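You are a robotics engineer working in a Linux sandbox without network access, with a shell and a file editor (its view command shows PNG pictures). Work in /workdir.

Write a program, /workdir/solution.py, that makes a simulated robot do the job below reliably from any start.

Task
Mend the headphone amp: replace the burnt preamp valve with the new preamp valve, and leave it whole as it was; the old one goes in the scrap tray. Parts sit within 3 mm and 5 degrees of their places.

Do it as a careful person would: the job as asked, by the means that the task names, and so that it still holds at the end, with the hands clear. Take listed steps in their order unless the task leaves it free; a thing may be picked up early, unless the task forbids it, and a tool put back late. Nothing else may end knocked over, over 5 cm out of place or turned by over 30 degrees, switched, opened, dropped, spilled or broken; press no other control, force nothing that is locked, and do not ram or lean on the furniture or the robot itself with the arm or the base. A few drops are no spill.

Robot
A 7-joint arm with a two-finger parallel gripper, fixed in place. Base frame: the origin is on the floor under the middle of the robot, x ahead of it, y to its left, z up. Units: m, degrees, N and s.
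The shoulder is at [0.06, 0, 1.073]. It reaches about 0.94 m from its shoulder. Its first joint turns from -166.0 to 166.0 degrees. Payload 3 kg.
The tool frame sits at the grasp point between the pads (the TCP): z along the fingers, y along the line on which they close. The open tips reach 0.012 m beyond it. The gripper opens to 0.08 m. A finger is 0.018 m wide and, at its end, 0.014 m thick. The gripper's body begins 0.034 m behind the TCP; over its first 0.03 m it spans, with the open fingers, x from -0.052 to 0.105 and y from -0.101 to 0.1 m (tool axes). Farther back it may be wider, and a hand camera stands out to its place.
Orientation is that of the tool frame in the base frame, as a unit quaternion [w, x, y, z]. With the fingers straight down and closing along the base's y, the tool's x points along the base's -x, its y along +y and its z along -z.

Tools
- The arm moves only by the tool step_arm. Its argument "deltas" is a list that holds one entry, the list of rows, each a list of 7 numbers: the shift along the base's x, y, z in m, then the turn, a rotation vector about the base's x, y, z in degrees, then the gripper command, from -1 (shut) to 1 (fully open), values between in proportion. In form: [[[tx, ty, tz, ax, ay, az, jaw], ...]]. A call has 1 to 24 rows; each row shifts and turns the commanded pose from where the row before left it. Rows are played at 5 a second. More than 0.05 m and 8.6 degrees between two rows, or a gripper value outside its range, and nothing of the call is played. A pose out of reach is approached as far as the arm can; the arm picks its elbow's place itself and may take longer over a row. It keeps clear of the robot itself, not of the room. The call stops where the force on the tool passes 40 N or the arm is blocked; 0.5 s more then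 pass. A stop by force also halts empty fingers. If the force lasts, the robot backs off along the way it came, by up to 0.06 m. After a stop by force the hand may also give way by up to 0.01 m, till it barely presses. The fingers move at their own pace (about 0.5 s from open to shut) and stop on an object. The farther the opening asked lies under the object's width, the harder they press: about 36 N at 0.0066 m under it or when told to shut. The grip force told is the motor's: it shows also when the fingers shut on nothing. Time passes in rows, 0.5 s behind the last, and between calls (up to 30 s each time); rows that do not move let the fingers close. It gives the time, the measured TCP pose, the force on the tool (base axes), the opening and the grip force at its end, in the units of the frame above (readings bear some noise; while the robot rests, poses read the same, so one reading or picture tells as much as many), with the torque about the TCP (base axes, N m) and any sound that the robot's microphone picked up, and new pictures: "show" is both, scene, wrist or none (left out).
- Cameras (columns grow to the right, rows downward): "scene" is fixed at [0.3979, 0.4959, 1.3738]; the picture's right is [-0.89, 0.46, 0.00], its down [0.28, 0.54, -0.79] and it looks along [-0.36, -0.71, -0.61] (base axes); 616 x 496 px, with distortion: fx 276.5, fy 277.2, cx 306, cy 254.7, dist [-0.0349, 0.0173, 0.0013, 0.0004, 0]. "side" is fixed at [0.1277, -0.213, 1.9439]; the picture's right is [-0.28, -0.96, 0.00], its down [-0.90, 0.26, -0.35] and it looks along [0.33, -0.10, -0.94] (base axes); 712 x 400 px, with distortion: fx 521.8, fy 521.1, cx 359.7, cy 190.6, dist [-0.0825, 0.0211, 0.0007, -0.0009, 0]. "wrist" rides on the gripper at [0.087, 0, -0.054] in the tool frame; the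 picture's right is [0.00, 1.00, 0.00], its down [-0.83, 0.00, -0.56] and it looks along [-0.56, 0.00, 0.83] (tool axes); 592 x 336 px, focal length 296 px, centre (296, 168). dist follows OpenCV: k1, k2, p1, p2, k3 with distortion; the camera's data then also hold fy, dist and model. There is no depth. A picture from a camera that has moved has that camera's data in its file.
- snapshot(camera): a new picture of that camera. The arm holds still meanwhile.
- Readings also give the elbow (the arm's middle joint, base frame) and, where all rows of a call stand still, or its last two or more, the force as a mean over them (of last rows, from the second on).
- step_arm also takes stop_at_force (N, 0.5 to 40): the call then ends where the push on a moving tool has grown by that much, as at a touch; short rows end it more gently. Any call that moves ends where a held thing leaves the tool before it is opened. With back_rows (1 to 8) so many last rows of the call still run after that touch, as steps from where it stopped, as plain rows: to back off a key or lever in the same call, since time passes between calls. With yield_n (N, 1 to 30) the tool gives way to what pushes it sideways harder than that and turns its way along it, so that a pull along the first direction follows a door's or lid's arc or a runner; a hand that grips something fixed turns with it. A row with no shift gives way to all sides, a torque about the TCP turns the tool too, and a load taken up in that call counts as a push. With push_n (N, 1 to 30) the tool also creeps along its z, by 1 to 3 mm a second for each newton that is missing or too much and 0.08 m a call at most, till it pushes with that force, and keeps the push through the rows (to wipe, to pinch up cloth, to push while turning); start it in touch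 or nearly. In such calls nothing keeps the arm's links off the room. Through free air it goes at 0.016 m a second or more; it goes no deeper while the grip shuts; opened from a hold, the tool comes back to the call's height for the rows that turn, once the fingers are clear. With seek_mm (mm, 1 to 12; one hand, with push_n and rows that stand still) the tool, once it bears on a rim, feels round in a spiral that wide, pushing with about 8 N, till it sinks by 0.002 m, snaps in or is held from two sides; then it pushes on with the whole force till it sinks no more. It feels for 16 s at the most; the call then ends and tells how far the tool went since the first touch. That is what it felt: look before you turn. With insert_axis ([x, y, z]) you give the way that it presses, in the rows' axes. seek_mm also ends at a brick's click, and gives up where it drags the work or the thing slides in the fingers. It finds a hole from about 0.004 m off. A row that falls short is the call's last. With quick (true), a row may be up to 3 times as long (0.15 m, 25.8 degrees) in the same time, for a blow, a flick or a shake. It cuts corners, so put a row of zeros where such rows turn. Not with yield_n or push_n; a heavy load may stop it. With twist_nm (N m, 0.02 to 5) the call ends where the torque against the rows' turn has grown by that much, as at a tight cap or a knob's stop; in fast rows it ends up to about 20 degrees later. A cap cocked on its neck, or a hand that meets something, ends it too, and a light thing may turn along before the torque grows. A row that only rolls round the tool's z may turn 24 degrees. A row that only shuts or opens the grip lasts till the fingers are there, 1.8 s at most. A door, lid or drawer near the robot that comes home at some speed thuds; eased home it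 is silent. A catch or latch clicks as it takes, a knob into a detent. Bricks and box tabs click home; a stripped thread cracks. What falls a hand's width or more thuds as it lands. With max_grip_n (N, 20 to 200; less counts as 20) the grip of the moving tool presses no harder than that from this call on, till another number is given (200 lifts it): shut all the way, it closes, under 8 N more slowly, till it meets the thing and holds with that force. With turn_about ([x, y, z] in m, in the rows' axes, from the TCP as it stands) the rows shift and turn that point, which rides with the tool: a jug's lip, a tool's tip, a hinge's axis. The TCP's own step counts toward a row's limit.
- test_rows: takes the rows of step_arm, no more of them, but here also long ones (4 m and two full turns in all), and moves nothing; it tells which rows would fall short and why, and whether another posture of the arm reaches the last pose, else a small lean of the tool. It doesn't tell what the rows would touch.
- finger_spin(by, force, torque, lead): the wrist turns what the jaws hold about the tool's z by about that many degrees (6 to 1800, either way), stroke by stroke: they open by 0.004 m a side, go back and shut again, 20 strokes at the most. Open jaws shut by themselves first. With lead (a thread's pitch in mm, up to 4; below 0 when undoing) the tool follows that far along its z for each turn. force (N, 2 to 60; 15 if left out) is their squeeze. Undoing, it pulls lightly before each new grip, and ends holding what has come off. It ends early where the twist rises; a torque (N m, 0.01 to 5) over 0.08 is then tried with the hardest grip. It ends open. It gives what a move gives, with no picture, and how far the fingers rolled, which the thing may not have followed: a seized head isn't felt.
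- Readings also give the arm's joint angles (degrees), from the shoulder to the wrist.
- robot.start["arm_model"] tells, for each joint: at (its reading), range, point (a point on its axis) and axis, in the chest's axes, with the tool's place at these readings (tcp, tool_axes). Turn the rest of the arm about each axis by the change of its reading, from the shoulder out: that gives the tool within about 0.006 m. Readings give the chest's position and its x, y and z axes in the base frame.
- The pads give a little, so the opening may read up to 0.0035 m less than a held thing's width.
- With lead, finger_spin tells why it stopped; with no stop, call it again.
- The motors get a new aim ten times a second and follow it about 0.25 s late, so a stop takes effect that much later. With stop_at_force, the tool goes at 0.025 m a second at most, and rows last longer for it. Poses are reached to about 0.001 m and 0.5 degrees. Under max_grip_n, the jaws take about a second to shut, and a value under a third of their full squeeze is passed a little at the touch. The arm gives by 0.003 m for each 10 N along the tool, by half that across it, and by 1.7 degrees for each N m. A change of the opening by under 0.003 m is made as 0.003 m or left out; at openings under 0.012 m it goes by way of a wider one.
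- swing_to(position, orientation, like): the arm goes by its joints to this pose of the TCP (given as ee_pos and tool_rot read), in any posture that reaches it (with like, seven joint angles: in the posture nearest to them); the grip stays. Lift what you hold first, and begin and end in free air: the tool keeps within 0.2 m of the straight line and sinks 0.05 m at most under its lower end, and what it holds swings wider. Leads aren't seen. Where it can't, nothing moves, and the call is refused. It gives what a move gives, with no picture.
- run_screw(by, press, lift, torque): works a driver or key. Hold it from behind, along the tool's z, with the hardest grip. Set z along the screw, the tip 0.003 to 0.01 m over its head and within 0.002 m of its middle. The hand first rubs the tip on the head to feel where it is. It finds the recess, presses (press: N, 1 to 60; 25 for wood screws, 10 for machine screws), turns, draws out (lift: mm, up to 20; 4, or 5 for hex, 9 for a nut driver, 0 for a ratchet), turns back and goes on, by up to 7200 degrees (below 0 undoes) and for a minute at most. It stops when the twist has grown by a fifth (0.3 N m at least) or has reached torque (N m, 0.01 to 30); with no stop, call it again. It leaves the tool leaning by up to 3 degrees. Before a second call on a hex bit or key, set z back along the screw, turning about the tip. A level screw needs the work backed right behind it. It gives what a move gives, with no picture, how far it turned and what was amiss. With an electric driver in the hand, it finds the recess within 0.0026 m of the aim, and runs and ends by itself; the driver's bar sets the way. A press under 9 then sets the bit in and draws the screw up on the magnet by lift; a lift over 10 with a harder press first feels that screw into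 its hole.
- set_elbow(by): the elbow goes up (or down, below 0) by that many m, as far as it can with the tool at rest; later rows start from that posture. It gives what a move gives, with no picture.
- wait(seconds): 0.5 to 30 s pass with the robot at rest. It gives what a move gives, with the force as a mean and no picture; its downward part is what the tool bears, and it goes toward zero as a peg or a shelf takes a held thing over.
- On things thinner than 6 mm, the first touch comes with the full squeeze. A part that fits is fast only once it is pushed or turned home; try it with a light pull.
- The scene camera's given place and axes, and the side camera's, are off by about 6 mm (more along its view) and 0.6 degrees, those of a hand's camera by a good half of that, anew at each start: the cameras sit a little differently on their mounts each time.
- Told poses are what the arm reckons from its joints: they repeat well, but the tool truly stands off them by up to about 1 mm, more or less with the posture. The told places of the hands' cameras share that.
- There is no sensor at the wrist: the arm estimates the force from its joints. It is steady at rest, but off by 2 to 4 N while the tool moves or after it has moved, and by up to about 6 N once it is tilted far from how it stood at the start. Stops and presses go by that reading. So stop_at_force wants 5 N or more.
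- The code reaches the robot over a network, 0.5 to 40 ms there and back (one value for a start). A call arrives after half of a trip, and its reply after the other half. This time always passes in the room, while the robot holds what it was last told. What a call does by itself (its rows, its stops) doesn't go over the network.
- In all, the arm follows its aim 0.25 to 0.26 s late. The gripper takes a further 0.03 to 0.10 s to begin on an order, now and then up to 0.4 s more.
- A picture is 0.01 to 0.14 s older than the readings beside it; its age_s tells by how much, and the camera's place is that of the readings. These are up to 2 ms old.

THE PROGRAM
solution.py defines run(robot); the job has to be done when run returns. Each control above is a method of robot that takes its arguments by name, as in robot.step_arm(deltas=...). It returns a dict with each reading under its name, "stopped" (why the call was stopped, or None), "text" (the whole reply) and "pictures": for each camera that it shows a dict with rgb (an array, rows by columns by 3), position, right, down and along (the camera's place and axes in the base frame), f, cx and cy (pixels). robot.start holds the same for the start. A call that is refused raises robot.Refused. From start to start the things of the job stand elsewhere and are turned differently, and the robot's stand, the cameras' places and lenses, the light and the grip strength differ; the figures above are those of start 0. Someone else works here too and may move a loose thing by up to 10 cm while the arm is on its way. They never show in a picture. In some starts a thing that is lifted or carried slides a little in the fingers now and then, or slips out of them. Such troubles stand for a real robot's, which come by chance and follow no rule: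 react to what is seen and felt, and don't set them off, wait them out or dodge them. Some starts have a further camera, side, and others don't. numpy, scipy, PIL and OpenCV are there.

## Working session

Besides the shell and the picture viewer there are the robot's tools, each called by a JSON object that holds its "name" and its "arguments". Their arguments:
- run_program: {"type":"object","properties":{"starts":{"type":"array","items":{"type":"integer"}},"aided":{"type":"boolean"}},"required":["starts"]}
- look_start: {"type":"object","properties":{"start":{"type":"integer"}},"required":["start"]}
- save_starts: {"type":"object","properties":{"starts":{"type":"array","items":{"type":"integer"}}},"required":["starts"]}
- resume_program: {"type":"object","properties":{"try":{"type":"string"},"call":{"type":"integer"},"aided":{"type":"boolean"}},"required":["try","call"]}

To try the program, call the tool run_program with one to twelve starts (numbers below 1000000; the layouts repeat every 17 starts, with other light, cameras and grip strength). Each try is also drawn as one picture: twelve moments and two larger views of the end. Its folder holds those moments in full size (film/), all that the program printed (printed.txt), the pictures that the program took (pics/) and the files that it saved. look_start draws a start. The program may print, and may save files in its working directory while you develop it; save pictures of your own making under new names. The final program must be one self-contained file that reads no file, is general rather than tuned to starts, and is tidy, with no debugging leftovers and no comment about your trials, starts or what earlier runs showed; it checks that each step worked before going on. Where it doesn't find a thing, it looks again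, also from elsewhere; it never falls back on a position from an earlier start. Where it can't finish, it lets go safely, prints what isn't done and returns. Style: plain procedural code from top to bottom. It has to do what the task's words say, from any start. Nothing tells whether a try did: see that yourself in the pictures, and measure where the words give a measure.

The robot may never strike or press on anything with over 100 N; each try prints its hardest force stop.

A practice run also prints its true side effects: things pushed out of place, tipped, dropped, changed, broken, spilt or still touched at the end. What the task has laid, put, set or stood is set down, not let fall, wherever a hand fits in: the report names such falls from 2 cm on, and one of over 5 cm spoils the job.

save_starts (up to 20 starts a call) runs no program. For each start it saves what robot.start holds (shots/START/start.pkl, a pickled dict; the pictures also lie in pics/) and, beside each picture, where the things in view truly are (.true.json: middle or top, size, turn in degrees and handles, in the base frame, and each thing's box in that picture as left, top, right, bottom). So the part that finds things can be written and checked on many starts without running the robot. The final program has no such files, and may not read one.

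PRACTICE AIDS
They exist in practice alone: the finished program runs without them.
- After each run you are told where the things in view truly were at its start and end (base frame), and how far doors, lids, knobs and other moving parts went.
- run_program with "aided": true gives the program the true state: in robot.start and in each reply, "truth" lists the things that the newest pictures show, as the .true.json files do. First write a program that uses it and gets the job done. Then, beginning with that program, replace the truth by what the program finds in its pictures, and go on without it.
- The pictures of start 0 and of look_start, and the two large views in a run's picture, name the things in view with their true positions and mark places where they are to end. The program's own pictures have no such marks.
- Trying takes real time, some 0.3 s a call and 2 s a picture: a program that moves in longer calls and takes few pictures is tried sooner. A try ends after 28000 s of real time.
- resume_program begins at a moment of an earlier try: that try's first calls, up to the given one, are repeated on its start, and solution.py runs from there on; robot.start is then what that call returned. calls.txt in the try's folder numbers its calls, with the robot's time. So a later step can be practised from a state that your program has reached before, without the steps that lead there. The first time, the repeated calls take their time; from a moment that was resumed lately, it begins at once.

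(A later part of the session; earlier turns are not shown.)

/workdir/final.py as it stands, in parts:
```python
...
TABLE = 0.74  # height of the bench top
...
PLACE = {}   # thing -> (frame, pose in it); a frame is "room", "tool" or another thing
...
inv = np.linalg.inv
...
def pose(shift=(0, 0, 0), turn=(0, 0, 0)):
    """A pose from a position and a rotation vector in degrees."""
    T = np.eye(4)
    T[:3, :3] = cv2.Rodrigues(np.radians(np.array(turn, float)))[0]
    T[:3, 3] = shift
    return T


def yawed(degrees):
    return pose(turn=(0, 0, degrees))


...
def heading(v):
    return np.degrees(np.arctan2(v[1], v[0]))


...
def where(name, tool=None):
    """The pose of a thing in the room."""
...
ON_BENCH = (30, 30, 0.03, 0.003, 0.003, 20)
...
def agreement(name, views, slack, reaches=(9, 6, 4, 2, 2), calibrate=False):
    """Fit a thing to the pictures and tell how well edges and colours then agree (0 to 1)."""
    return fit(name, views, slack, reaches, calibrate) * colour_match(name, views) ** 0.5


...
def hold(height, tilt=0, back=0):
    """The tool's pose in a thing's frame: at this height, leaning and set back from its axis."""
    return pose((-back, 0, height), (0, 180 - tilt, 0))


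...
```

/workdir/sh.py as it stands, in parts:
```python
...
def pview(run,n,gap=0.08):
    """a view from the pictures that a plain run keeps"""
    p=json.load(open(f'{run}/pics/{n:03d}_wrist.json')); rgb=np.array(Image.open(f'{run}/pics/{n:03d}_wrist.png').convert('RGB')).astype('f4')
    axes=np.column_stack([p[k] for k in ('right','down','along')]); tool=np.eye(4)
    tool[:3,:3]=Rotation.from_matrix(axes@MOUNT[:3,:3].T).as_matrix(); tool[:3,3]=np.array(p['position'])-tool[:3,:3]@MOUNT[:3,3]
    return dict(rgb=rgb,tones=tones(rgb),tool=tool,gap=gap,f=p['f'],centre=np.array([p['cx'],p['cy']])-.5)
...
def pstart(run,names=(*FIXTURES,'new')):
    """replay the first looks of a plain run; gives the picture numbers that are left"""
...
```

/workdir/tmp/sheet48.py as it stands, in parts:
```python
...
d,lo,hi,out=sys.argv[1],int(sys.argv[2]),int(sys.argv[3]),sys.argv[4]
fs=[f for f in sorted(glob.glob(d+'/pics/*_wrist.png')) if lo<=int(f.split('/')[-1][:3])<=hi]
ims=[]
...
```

{"name": "run_program", "arguments": {"starts": [68,69,70,71,72,73,74,75,79], "aided": false}}

```text
start 68: the program ran to its end; ended at 565 s after 302 calls; force stops 0; side effects: none; picture: runs/030_start68/film.png
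truly, at the start (base frame, m): headphone amp middle [0.478, -0.61, 0.786], turned -132.0 degrees; valve shield middle [0.463, -0.596, 0.823], turned -132.0 degrees; valve guard middle [0.463, -0.596, 0.845], turned -132.0 degrees; power valve middle [0.497, -0.558, 0.829], turned -132.0 degrees; power valve middle [0.428, -0.635, 0.829], turned -132.0 degrees; new preamp valve middle [0.569, -0.161, 0.758], turned 12.0 degrees; scrap tray inside top [0.559, -0.051, 0.744], turned -89.0 degrees
truly, at the end (base frame, m): headphone amp middle [0.478, -0.61, 0.786], turned -132.0 degrees; valve shield middle [0.463, -0.596, 0.823], turned -133.0 degrees; valve guard middle [0.463, -0.596, 0.845], turned -132.0 degrees; power valve middle [0.497, -0.558, 0.829], turned -132.0 degrees; power valve middle [0.428, -0.635, 0.829], turned -132.0 degrees; new preamp valve middle [0.463, -0.596, 0.821], turned 138.0 degrees; scrap tray inside top [0.559, -0.051, 0.744], turned -89.0 degrees; teal band t-shirt middle [0.813, -0.621, 0.772], its own corners (two of the hem, then the upper outer ends) [[0.734, -0.625, 0.741], [0.806, -0.617, 0.741], [0.862, -0.719, 0.741], [0.758, -0.544, 0.741]], the middle of its top edge [0.897, -0.643, 0.745], 21% lying open
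truly, parts that move: kitchen scale tare button slides from 0 (shut) to 2 (open) mm: -0 at the start, -0 to -0 on the way, -0 at the end; toaster browning dial turns from 0 (shut) to 250 (open) degrees: 100 at the start, 100 to 100 on the way, 100 at the end; toaster cancel button slides from 0 (shut) to 2 (open) mm: -0 at the start, -0 to -0 on the way, -0 at the end
The amp is mended.

start 69: the program ran to its end; ended at 635 s after 330 calls; force stops 0; side effects: none; picture: runs/030_start69/film.png
truly, at the start (base frame, m): headphone amp middle [0.804, 0.12, 0.786], turned -93.0 degrees; valve shield middle [0.783, 0.121, 0.823], turned -93.0 degrees; valve guard middle [0.783, 0.121, 0.845], turned -93.0 degrees; power valve middle [0.786, 0.173, 0.829], turned -93.0 degrees; power valve middle [0.78, 0.069, 0.829], turned -93.0 degrees; new preamp valve middle [0.5, 0.488, 0.758], turned 58.0 degrees; scrap tray inside top [0.412, 0.552, 0.744], turned -43.0 degrees
truly, at the end (base frame, m): headphone amp middle [0.804, 0.12, 0.786], turned -93.0 degrees; valve shield middle [0.783, 0.122, 0.823], turned -92.0 degrees; valve guard middle [0.784, 0.121, 0.845], turned -93.0 degrees; power valve middle [0.786, 0.173, 0.829], turned -93.0 degrees; power valve middle [0.78, 0.069, 0.829], turned -93.0 degrees; new preamp valve middle [0.783, 0.121, 0.821], turned 177.0 degrees; burnt preamp valve middle [0.41, 0.552, 0.754], turned -135.0 degrees; scrap tray inside top [0.412, 0.552, 0.744], turned -43.0 degrees; teal band t-shirt middle [1.014, 0.348, 0.772], its own corners (two of the hem, then the upper outer ends) [[0.961, 0.289, 0.741], [1.006, 0.346, 0.741], [1.118, 0.313, 0.741], [0.921, 0.364, 0.741]], the middle of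 its top edge [1.089, 0.391, 0.745], 21% lying open
truly, parts that move: heated propagator lamp switch turns from 0 (shut) to 48 (open) degrees: -0 at the start, -0 to -0 on the way, -0 at the end; heated propagator warmth selector turns from 0 (shut) to 150 (open) degrees: 0 at the start, 0 to 0 on the way, 0 at the end; kitchen scale tare button slides from 0 (shut) to 2 (open) mm: -0 at the start, -0 to -0 on the way, -0 at the end
Setback: the valve guard is not where it was.
The amp is mended.

start 70: the program ran to its end; ended at 668 s after 335 calls; force stops 0; side effects: none; picture: runs/030_start70/film.png
truly, at the start (base frame, m): headphone amp middle [0.693, 0.039, 0.786], turned -40.0 degrees; valve shield middle [0.68, 0.024, 0.823], turned -40.0 degrees; valve guard middle [0.68, 0.024, 0.845], turned -40.0 degrees; power valve middle [0.639, 0.057, 0.829], turned -40.0 degrees; power valve middle [0.72, -0.01, 0.829], turned -40.0 degrees; new preamp valve middle [0.588, 0.445, 0.756], turned 125.0 degrees; scrap tray inside top [0.457, 0.512, 0.744], turned -45.0 degrees; scrap tray middle [0.457, 0.512, 0.752], turned -45.0 degrees; valve board middle [0.539, 0.417, 0.749], turned -45.0 degrees
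truly, at the end (base frame, m): headphone amp middle [0.693, 0.039, 0.786], turned -40.0 degrees; valve shield middle [0.68, 0.024, 0.823], turned -39.0 degrees; valve guard middle [0.68, 0.023, 0.845], turned -39.0 degrees; power valve middle [0.639, 0.057, 0.829], turned -40.0 degrees; power valve middle [0.72, -0.01, 0.829], turned -40.0 degrees; new preamp valve middle [0.68, 0.024, 0.821], turned 170.0 degrees; burnt preamp valve middle [0.454, 0.51, 0.754], turned 59.0 degrees; scrap tray inside top [0.457, 0.512, 0.744], turned -45.0 degrees; cress seedling middle [0.827, -0.332, 0.913], turned 125.0 degrees
truly, parts that move: heated propagator lamp switch turns from 0 (shut) to 48 (open) degrees: -0 at the start, -0 to -0 on the way, -0 at the end; heated propagator warmth selector turns from 0 (shut) to 150 (open) degrees: 0 at the start, 0 to 0 on the way, 0 at the end
Setback: the valve guard is not where it was.
The amp is mended.

start 71: the program ran to its end; ended at 567 s after 296 calls; force stops 0; side effects: none; picture: runs/030_start71/film.png
truly, at the start (base frame, m): headphone amp middle [0.47, -0.503, 0.786], turned -103.0 degrees; valve shield middle [0.45, -0.498, 0.823], turned -103.0 degrees; valve guard middle [0.45, -0.498, 0.845], turned -103.0 degrees; power valve middle [0.462, -0.447, 0.829], turned -103.0 degrees; power valve middle [0.439, -0.549, 0.829], turned -103.0 degrees; new preamp valve middle [0.5, -0.252, 0.758], turned -43.0 degrees; scrap tray inside top [0.553, -0.12, 0.744], turned -91.0 degrees
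truly, at the end (base frame, m): headphone amp middle [0.47, -0.503, 0.786], turned -103.0 degrees; valve shield middle [0.45, -0.498, 0.823], turned -101.0 degrees; valve guard middle [0.45, -0.498, 0.845], turned -103.0 degrees; power valve middle [0.462, -0.447, 0.829], turned -103.0 degrees; power valve middle [0.439, -0.549, 0.829], turned -103.0 degrees; new preamp valve middle [0.451, -0.499, 0.821], turned 171.0 degrees; burnt preamp valve middle [0.551, -0.123, 0.754], turned -171.0 degrees; scrap tray inside top [0.553, -0.12, 0.744], turned -91.0 degrees; valve board middle [0.535, -0.238, 0.749], turned -92.0 degrees
truly, parts that move: kitchen scale tare button slides from 0 (shut) to 2 (open) mm: -0 at the start, -0 to -0 on the way, -0 at the end; toaster browning dial turns from 0 (shut) to 250 (open) degrees: 100 at the start, 100 to 100 on the way, 100 at the end; toaster lever slides from 0 (shut) to 76 (open) mm: -0 at the start, -0 to -0 on the way, -0 at the end; toaster cancel button slides from 0 (shut) to 2 (open) mm: -0 at the start, -0 to -0 on the way, -0 at the end
Setback: the valve guard is not where it was.
The amp is mended.

start 72: the program ran to its end; ended at 494 s after 267 calls; force stops 0; side effects: none; picture: runs/030_start72/film.png
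truly, at the start (base frame, m): headphone amp middle [0.595, -0.452, 0.786], turned -155.0 degrees; valve shield middle [0.587, -0.433, 0.823], turned -155.0 degrees; valve guard middle [0.587, -0.433, 0.845], turned -155.0 degrees; power valve middle [0.634, -0.411, 0.829], turned -155.0 degrees; power valve middle [0.54, -0.456, 0.829], turned -155.0 degrees; new preamp valve middle [0.546, -0.18, 0.75], turned -102.0 degrees; burnt preamp valve middle [0.587, -0.433, 0.821], turned -155.0 degrees; scrap tray inside top [0.61, 0.04, 0.744], turned -80.0 degrees; cress seedling middle [0.25, -0.82, 0.913], turned 80.0 degrees
truly, at the end (base frame, m): headphone amp middle [0.595, -0.452, 0.786], turned -155.0 degrees; valve shield middle [0.587, -0.434, 0.823], turned -156.0 degrees; valve guard middle [0.587, -0.434, 0.845], turned -155.0 degrees; power valve middle [0.634, -0.411, 0.829], turned -155.0 degrees; power valve middle [0.54, -0.456, 0.829], turned -155.0 degrees; new preamp valve middle [0.587, -0.434, 0.821], turned 3.0 degrees; burnt preamp valve middle [0.611, 0.041, 0.754], turned -169.0 degrees; scrap tray inside top [0.61, 0.04, 0.744], turned -80.0 degrees; teal band t-shirt middle [0.863, -0.521, 0.772], its own corners (two of the hem, then the upper outer ends) [[0.784, -0.525, 0.741], [0.856, -0.517, 0.741], [0.912, -0.619, 0.741], [0.808, -0.444, 0.741]], the middle of its top edge [0.947, -0.543, 0.745], 21% lying open; valve board middle [0.58, -0.09, 0.749], turned -90.0 degrees; jacket middle [1.002, -0.317, 1.23], turned -85.0 degrees
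truly, parts that move: kitchen scale tare button slides from 0 (shut) to 2 (open) mm: -0 at the start, -0 to -0 on the way, -0 at the end; toaster browning dial turns from 0 (shut) to 250 (open) degrees: 100 at the start, 100 to 100 on the way, 100 at the end; toaster cancel button slides from 0 (shut) to 2 (open) mm: -0 at the start, -0 to -0 on the way, -0 at the end; heated propagator lamp switch turns from 0 (shut) to 48 (open) degrees: -0 at the start, -0 to -0 on the way, -0 at the end
The amp is mended.

start 73: the program ran to its end; ended at 497 s after 272 calls; force stops 0; side effects: none; picture: runs/030_start73/film.png
truly, at the start (base frame, m): headphone amp middle [0.494, -0.399, 0.786], turned -36.0 degrees; valve shield middle [0.482, -0.416, 0.823], turned -36.0 degrees; valve guard middle [0.482, -0.416, 0.845], turned -36.0 degrees; power valve middle [0.44, -0.386, 0.829], turned -36.0 degrees; power valve middle [0.524, -0.446, 0.829], turned -36.0 degrees; new preamp valve middle [0.551, -0.029, 0.759], turned -1.0 degrees; scrap tray inside top [0.549, 0.099, 0.744], turned -104.0 degrees
truly, at the end (base frame, m): headphone amp middle [0.494, -0.399, 0.786], turned -36.0 degrees; valve shield middle [0.482, -0.417, 0.823], turned -36.0 degrees; valve guard middle [0.482, -0.417, 0.845], turned -36.0 degrees; power valve middle [0.44, -0.386, 0.829], turned -36.0 degrees; power valve middle [0.524, -0.446, 0.829], turned -36.0 degrees; new preamp valve middle [0.483, -0.417, 0.821], turned 126.0 degrees; burnt preamp valve middle [0.551, 0.099, 0.754], turned 49.0 degrees; scrap tray inside top [0.548, 0.099, 0.744], turned -104.0 degrees; cress seedling middle [0.25, -0.77, 0.913], turned 80.0 degrees; heated propagator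 lamp switch middle [0.53, -0.864, 0.885], turned to -0.0 degrees (shut 0.0, open 48.0)
truly, parts that move: kitchen scale tare button slides from 0 (shut) to 2 (open) mm: -0 at the start, -0 to -0 on the way, -0 at the end; toaster browning dial turns from 0 (shut) to 250 (open) degrees: 100 at the start, 100 to 100 on the way, 100 at the end; heated propagator lamp switch turns from 0 (shut) to 48 (open) degrees: -0 at the start, -0 to -0 on the way, -0 at the end; heated propagator warmth selector turns from 0 (shut) to 150 (open) degrees: 0 at the start, 0 to 0 on the way, 0 at the end
The amp is mended.

start 74: the program ran to its end; ended at 554 s after 298 calls; force stops 0; side effects: none; picture: runs/030_start74/film.png
truly, at the start (base frame, m): headphone amp middle [0.582, -0.383, 0.786], turned -119.0 degrees; valve shield middle [0.564, -0.373, 0.823], turned -119.0 degrees; valve guard middle [0.564, -0.373, 0.845], turned -119.0 degrees; power valve middle [0.589, -0.328, 0.829], turned -119.0 degrees; power valve middle [0.538, -0.419, 0.829], turned -119.0 degrees; new preamp valve middle [0.625, -0.117, 0.756], turned 72.0 degrees; burnt preamp valve middle [0.564, -0.373, 0.821], turned -119.0 degrees; scrap tray inside top [0.619, -0.004, 0.744], turned -82.0 degrees
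truly, at the end (base frame, m): headphone amp middle [0.582, -0.383, 0.786], turned -119.0 degrees; valve shield middle [0.563, -0.373, 0.823], turned -120.0 degrees; valve guard middle [0.564, -0.374, 0.845], turned -120.0 degrees; power valve middle [0.589, -0.328, 0.829], turned -119.0 degrees; power valve middle [0.538, -0.419, 0.829], turned -119.0 degrees; new preamp valve middle [0.564, -0.373, 0.821], turned 128.0 degrees; burnt preamp valve middle [0.619, 0.002, 0.754], turned 170.0 degrees; scrap tray inside top [0.619, -0.004, 0.744], turned -82.0 degrees; valve board middle [0.625, -0.143, 0.749], turned -87.0 degrees; jacket middle [1.002, -0.367, 1.23], turned -85.0 degrees
truly, parts that move: kitchen scale tare button slides from 0 (shut) to 2 (open) mm: -0 at the start, -0 to -0 on the way, -0 at the end; toaster browning dial turns from 0 (shut) to 250 (open) degrees: 100 at the start, 100 to 100 on the way, 100 at the end; toaster cancel button slides from 0 (shut) to 2 (open) mm: -0 at the start, -0 to -0 on the way, -0 at the end; toaster lever slides from 0 (shut) to 76 (open) mm: -0 at the start, -0 to -0 on the way, -0 at the end
The amp is mended.

start 75: the program ran to its end; ended at 557 s after 301 calls; force stops 0; side effects: none; picture: runs/030_start75/film.png
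truly, at the start (base frame, m): headphone amp middle [0.77, 0.212, 0.786], turned -65.0 degrees; valve shield middle [0.751, 0.203, 0.823], turned -65.0 degrees; valve guard middle [0.751, 0.203, 0.845], turned -65.0 degrees; power valve middle [0.729, 0.25, 0.829], turned -65.0 degrees; power valve middle [0.773, 0.156, 0.829], turned -65.0 degrees; new preamp valve middle [0.482, 0.446, 0.75], turned -50.0 degrees; scrap tray inside top [0.402, 0.448, 0.744], turned -23.0 degrees
truly, at the end (base frame, m): headphone amp middle [0.77, 0.212, 0.786], turned -65.0 degrees; valve shield middle [0.75, 0.203, 0.823], turned -66.0 degrees; valve guard middle [0.751, 0.203, 0.845], turned -65.0 degrees; power valve middle [0.729, 0.25, 0.829], turned -65.0 degrees; power valve middle [0.773, 0.156, 0.829], turned -65.0 degrees; new preamp valve middle [0.751, 0.203, 0.821], turned -136.0 degrees; burnt preamp valve middle [0.401, 0.449, 0.754], turned -132.0 degrees; scrap tray inside top [0.402, 0.448, 0.744], turned -23.0 degrees; teal band t-shirt middle [1.014, 0.277, 0.772], its own corners (two of the hem, then the upper outer ends) [[0.961, 0.218, 0.741], [1.006, 0.275, 0.741], [1.118, 0.242, 0.741], [0.921, 0.293, 0.741]], the middle of its top edge [1.089, 0.321, 0.745], 21% lying open; valve board middle [0.514, 0.379, 0.749], turned -23.0 degrees; jacket middle [0.968, 0.519, 1.23], turned -40.0 degrees
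truly, parts that move: kitchen scale tare button slides from 0 (shut) to 2 (open) mm: -0 at the start, -0 to -0 on the way, -0 at the end
The amp is mended.

start 79: the program ran to its end; ended at 613 s after 310 calls; force stops 0; side effects: none; picture: runs/030_start79/film.png
truly, at the start (base frame, m): headphone amp middle [0.654, -0.457, 0.786], turned -38.0 degrees; valve shield middle [0.642, -0.473, 0.823], turned -38.0 degrees; valve guard middle [0.642, -0.473, 0.845], turned -38.0 degrees; power valve middle [0.601, -0.441, 0.829], turned -38.0 degrees; power valve middle [0.682, -0.505, 0.829], turned -38.0 degrees; new preamp valve middle [0.527, -0.243, 0.756], turned -101.0 degrees; scrap tray inside top [0.564, -0.11, 0.744], turned -91.0 degrees
truly, at the end (base frame, m): headphone amp middle [0.654, -0.457, 0.786], turned -38.0 degrees; valve shield middle [0.641, -0.474, 0.823], turned -36.0 degrees; valve guard middle [0.642, -0.473, 0.845], turned -39.0 degrees; power valve middle [0.601, -0.441, 0.829], turned -38.0 degrees; power valve middle [0.682, -0.505, 0.829], turned -38.0 degrees; new preamp valve middle [0.642, -0.473, 0.821], turned 123.0 degrees; burnt preamp valve middle [0.571, -0.103, 0.754], turned 17.0 degrees; scrap tray inside top [0.564, -0.11, 0.744], turned -91.0 degrees; jacket middle [1.002, -0.467, 1.23], turned -85.0 degrees; teal band t-shirt middle [0.863, -0.671, 0.772], its own corners (two of the hem, then the upper outer ends) [[0.784, -0.675, 0.741], [0.856, -0.667, 0.741], [0.912, -0.769, 0.741], [0.808, -0.594, 0.741]], the middle of its top edge [0.947, -0.693, 0.745], 21% lying open; valve board middle [0.582, -0.246, 0.749], turned -100.0 degrees
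truly, parts that move: kitchen scale tare button slides from 0 (shut) to 2 (open) mm: -0 at the start, -0 to -0 on the way, -0 at the end; toaster browning dial turns from 0 (shut) to 250 (open) degrees: 100 at the start, 100 to 100 on the way, 100 at the end; toaster cancel button slides from 0 (shut) to 2 (open) mm: -0 at the start, -0 to -0 on the way, -0 at the end
The amp is mended.
```

View /workdir/runs/030_start68/film.png

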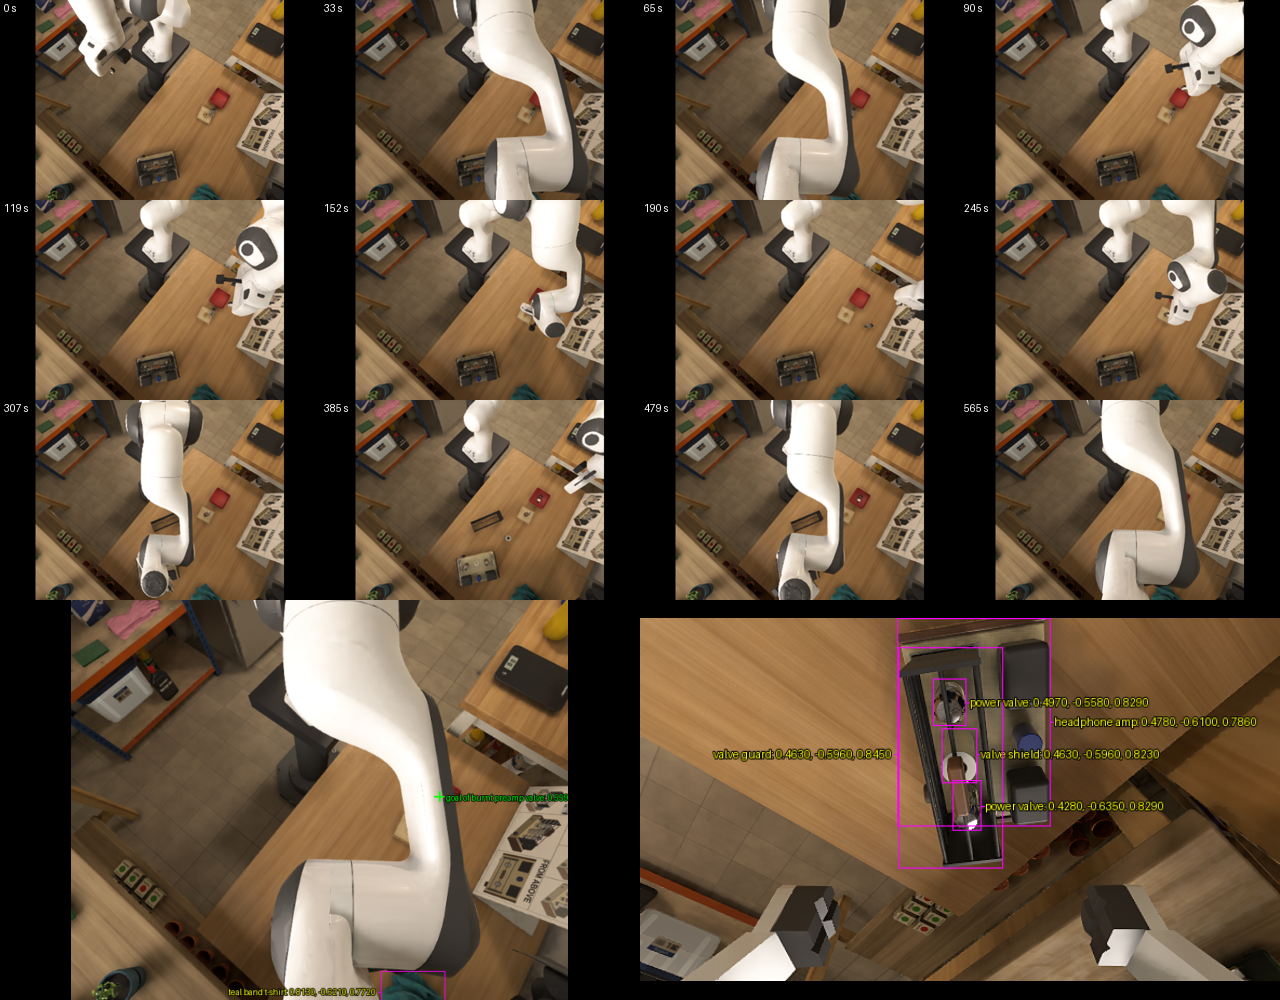

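```bash
cd /workdir; cat tmp/sheet48.py; for s in 68 69 70 71; do echo $s; ls runs/030_start$s/pics/*_wrist.png | sed 's#.*/##; s#_wrist.png##' | tr '\n' ' '; echo; done; ls runs/030_start68/film
```

```text
import sys,glob,cv2,numpy as np
d,lo,hi,out=sys.argv[1],int(sys.argv[2]),int(sys.argv[3]),sys.argv[4]
fs=[f for f in sorted(glob.glob(d+'/pics/*_wrist.png')) if lo<=int(f.split('/')[-1][:3])<=hi]
ims=[]
for f in fs:
    im=cv2.resize(cv2.imread(f),(395,224),interpolation=cv2.INTER_AREA)
    cv2.putText(im,f.split('/')[-1][:3],(3,16),0,0.6,(0,255,0),2); ims.append(im)
while len(ims)%4: ims.append(np.zeros_like(ims[0]))
cv2.imwrite(out,np.vstack([np.hstack(ims[i:i+4]) for i in range(0,len(ims),4)]))
print(len(fs))
68
000 003 007 011 014 018 022 027 031 035 040 045 050 055 059 063 067 072 077 082 089 098 109 114 119 125 135 146 150 155 161 171 183 193 205 216 227 231 236 241 251 253 265 269 273 279 287 289 300 304 308 314 322 324 335 339 343 
69
000 003 007 011 014 018 022 026 029 034 039 044 049 054 058 062 066 070 075 080 087 096 108 113 117 123 134 145 150 154 160 170 182 192 204 216 226 231 235 240 250 252 264 268 273 278 287 289 299 304 308 313 317 322 326 330 335 339 344 353 355 365 369 374 
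70
000 003 007 010 014 018 022 026 030 034 039 044 049 054 059 064 068 072 077 082 089 099 111 116 120 126 137 148 153 157 163 174 187 197 209 220 230 235 239 244 254 256 268 272 277 282 291 293 303 307 312 317 321 325 330 334 338 343 348 357 360 370 374 379 
71
000 003 007 011 014 018 022 026 030 034 039 044 049 054 058 062 066 070 075 080 086 096 109 113 118 124 135 148 159 171 183 193 198 202 208 217 219 228 233 237 242 252 254 263 267 271 277 281 285 289 294 298 303 308 316 319 329 333 337 
00_0s.png
01_33s.png
02_65s.png
03_90s.png
04_119s.png
05_152s.png
06_190s.png
07_245s.png
08_307s.png
09_385s.png
10_479s.png
11_565s.png
```

```bash
cd /workdir; python - <<'EOF'
import cv2,numpy as np
rows=[]
for s,ns in ((69,(313,317,322,326,330,335,339,344)),(70,(317,321,325,330,334,338,343,348)),(71,(271,277,281,285,289,294,298,308))):
    ims=[]
    for n in ns:
        im=cv2.resize(cv2.imread(f'runs/030_start{s}/pics/{n:03d}_wrist.png'),(395,224),interpolation=cv2.INTER_AREA)
        cv2.putText(im,f'{s}:{n}',(3,16),0,0.6,(0,255,0),2); ims.append(im)
    rows+=[np.hstack(ims[:4]),np.hstack(ims[4:])]
cv2.imwrite('tmp/m.png',np.vstack(rows))
EOF
```

```text
(no output)
```

View /workdir/tmp/m.png

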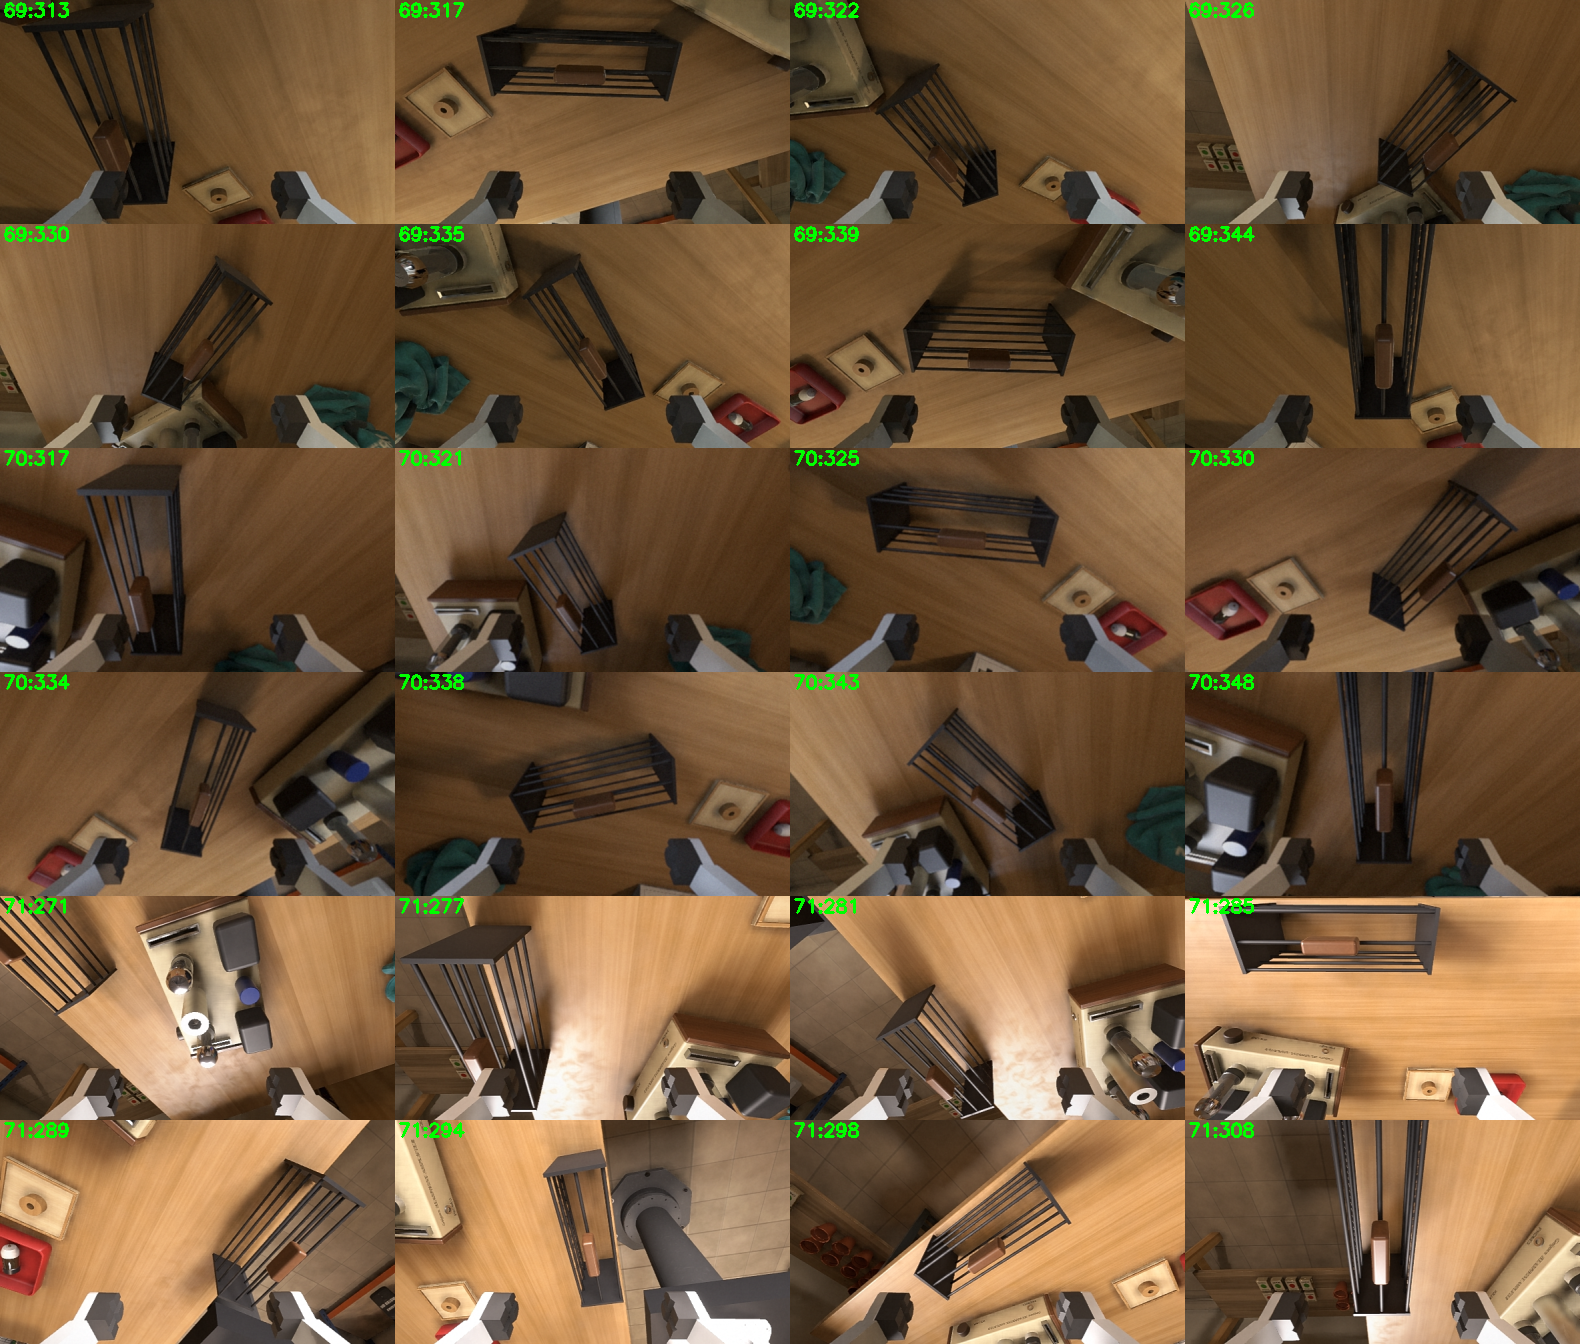

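```bash
cd /workdir; sed -n 150,175p runs/030_start71/calls.txt | cut -c1-200; python tmp/sheet48.py runs/030_start71 130 280 tmp/m.png
```

```text
150 300.6 s step_arm
151 301.6 s step_arm
152 302.4 s step_arm
153 303.1 s step_arm
154 305.0 s step_arm
155 307.1 s step_arm
156 308.9 s step_arm
157 310.4 s step_arm
158 312.3 s step_arm
159 314.0 s swing_to
160 315.3 s step_arm
161 316.2 s step_arm
162 317.6 s step_arm
163 321.1 s swing_to
164 322.5 s step_arm
165 323.4 s step_arm
166 324.7 s step_arm
167 328.3 s swing_to
168 329.6 s step_arm
169 330.5 s step_arm
170 332.7 s step_arm
171 338.2 s swing_to
172 339.6 s step_arm
173 343.1 s step_arm
174 344.1 s step_arm
175 346.4 s step_arm
21
```

View /workdir/tmp/m.png

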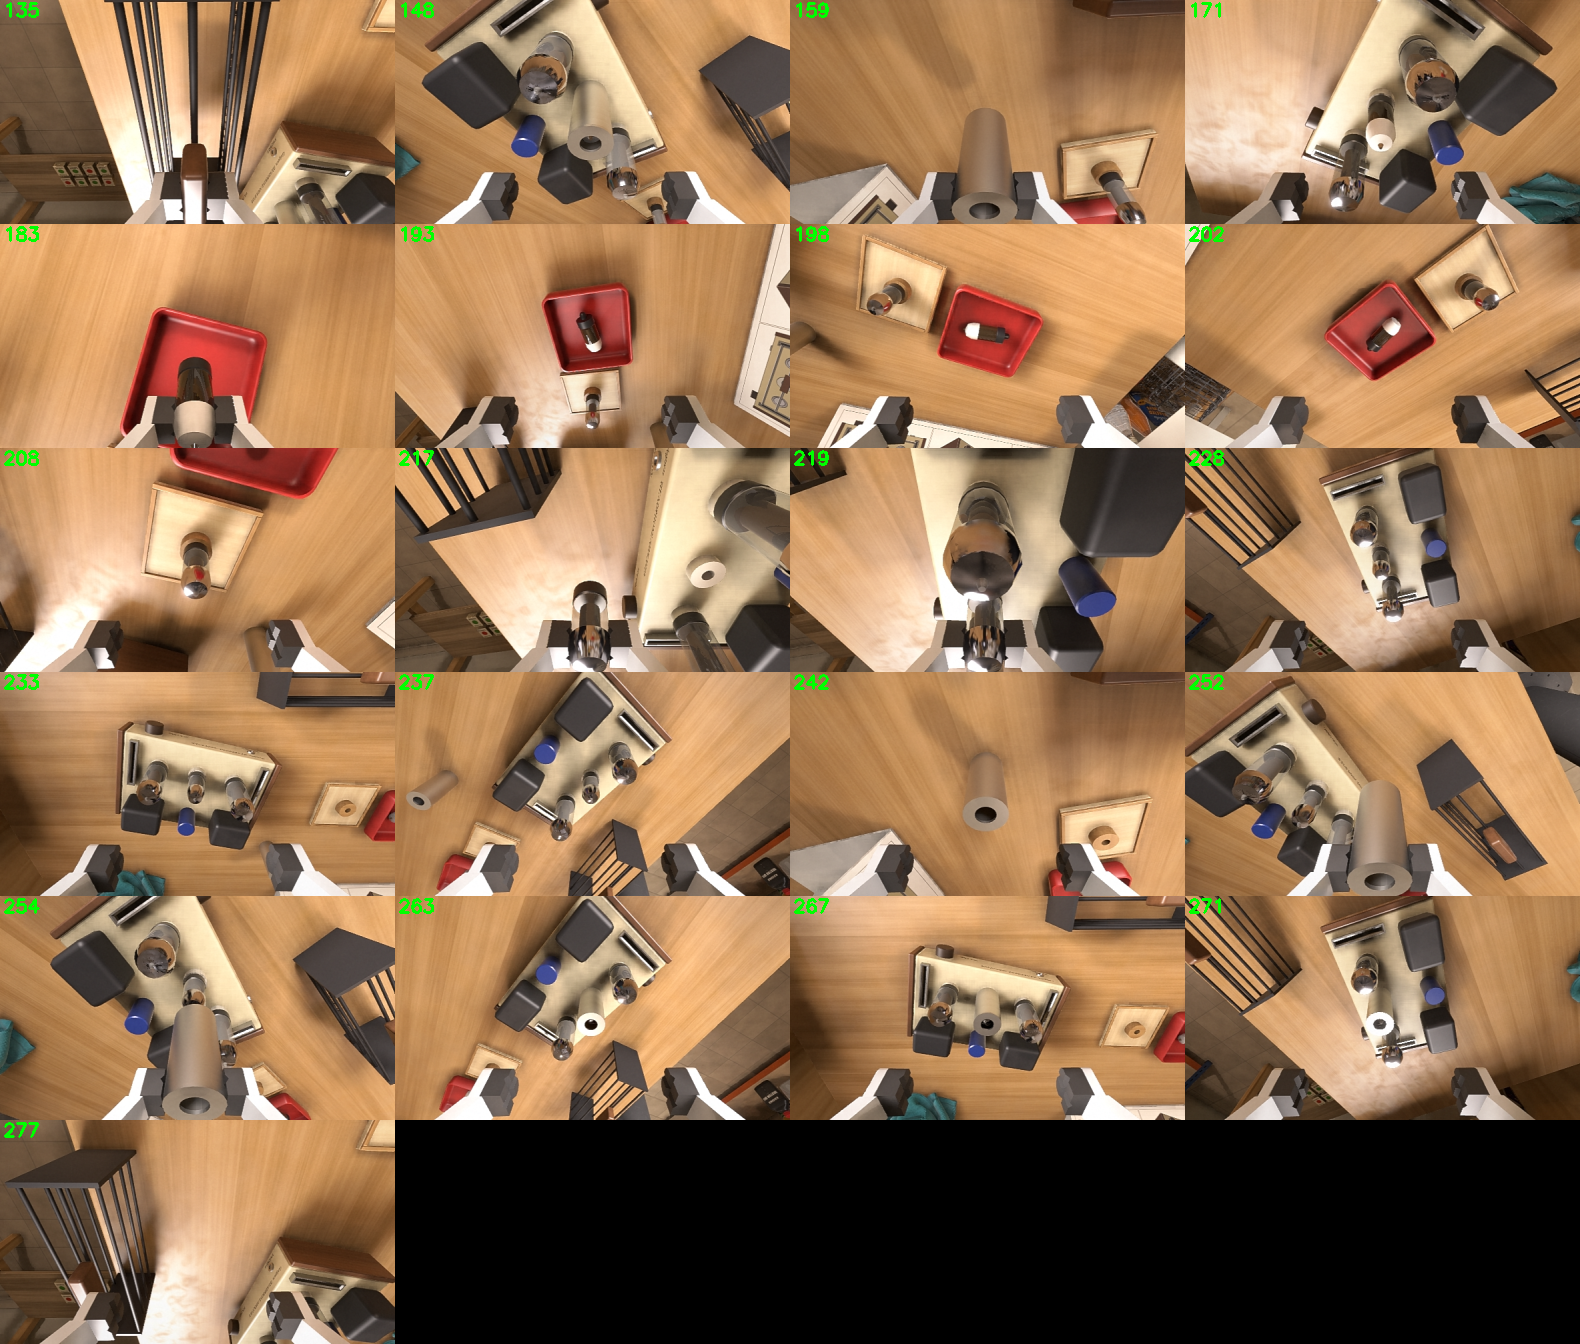

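```bash
cd /workdir; python - <<'EOF'
import cv2,numpy as np
rows=[]
for s,ns in ((69,(160,264,268,273,299,304,308,313)),(70,(163,268,272,277,303,307,312,317))):
    ims=[]
    for n in ns:
        im=cv2.resize(cv2.imread(f'runs/030_start{s}/pics/{n:03d}_wrist.png'),(395,224),interpolation=cv2.INTER_AREA)
        im=(255*(im/255)**.7).astype('u1')
        cv2.putText(im,f'{s}:{n}',(3,16),0,0.6,(0,255,0),2); ims.append(im)
    rows+=[np.hstack(ims[:4]),np.hstack(ims[4:])]
cv2.imwrite('tmp/m.png',np.vstack(rows))
EOF
```

```text
(no output)
```

View /workdir/tmp/m.png

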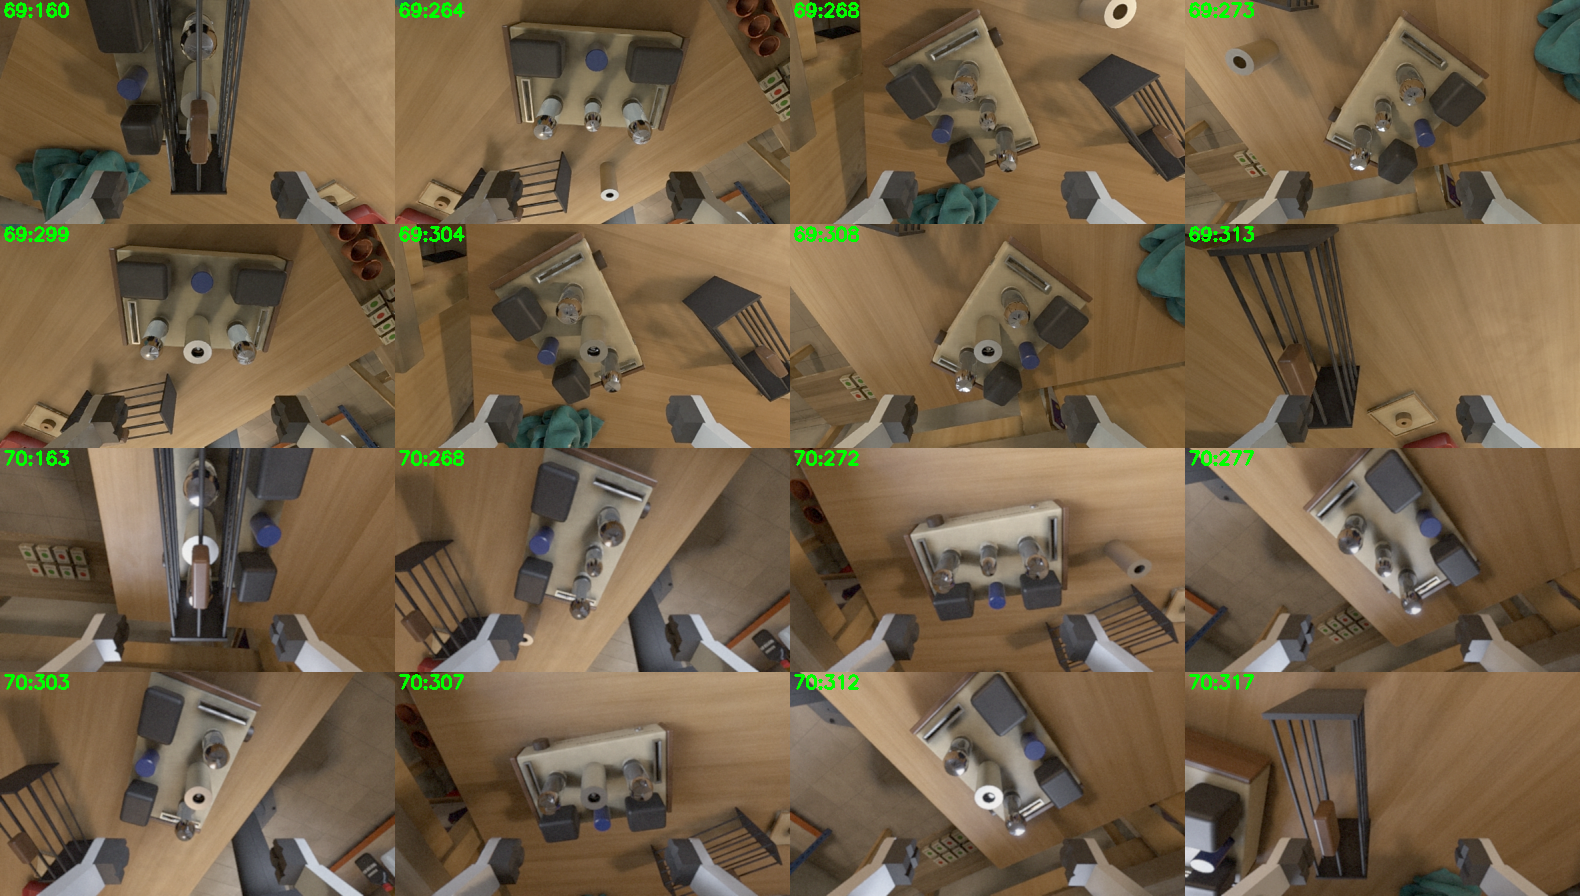

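```bash
cd /workdir; cat > tmp/when.py <<'EOF'
exec(open('sh.py').read())
for s,early,late in ((69,304,313),(70,307,317),(71,263,277)):
    run=f'runs/030_start{s}'; pstart(run,('amp',))
    v=pview(run,late); T=v['tool']@inv(hold(.107)); T=pose((*T[:2,3],TABLE))@yawed(heading(T[:3,0]))
    out=[]
    for n in (early,late):
        PLACE['guard']=('room',T); w=pview(run,n); sc=agreement('guard',[w],ON_BENCH)
        out.append(f"pic {n}: agreement at set-down place {sc:.2f}, fit moved {np.linalg.norm((where('guard')-T)[:2,3])*1000:.1f} mm, hand z {w['tool'][2,3]:.3f}")
    print(s,*out,sep='\n   ')
EOF
OMP_NUM_THREADS=1 python tmp/when.py
```

```text
69
   pic 304: agreement at set-down place 0.68, fit moved 1.1 mm, hand z 0.972
   pic 313: agreement at set-down place 0.09, fit moved 4.0 mm, hand z 0.891
70
   pic 307: agreement at set-down place 0.52, fit moved 0.5 mm, hand z 0.972
   pic 317: agreement at set-down place 0.08, fit moved 6.0 mm, hand z 0.892
71
   pic 263: agreement at set-down place 0.64, fit moved 0.8 mm, hand z 0.972
   pic 277: agreement at set-down place 0.01, fit moved 3.6 mm, hand z 0.891
```

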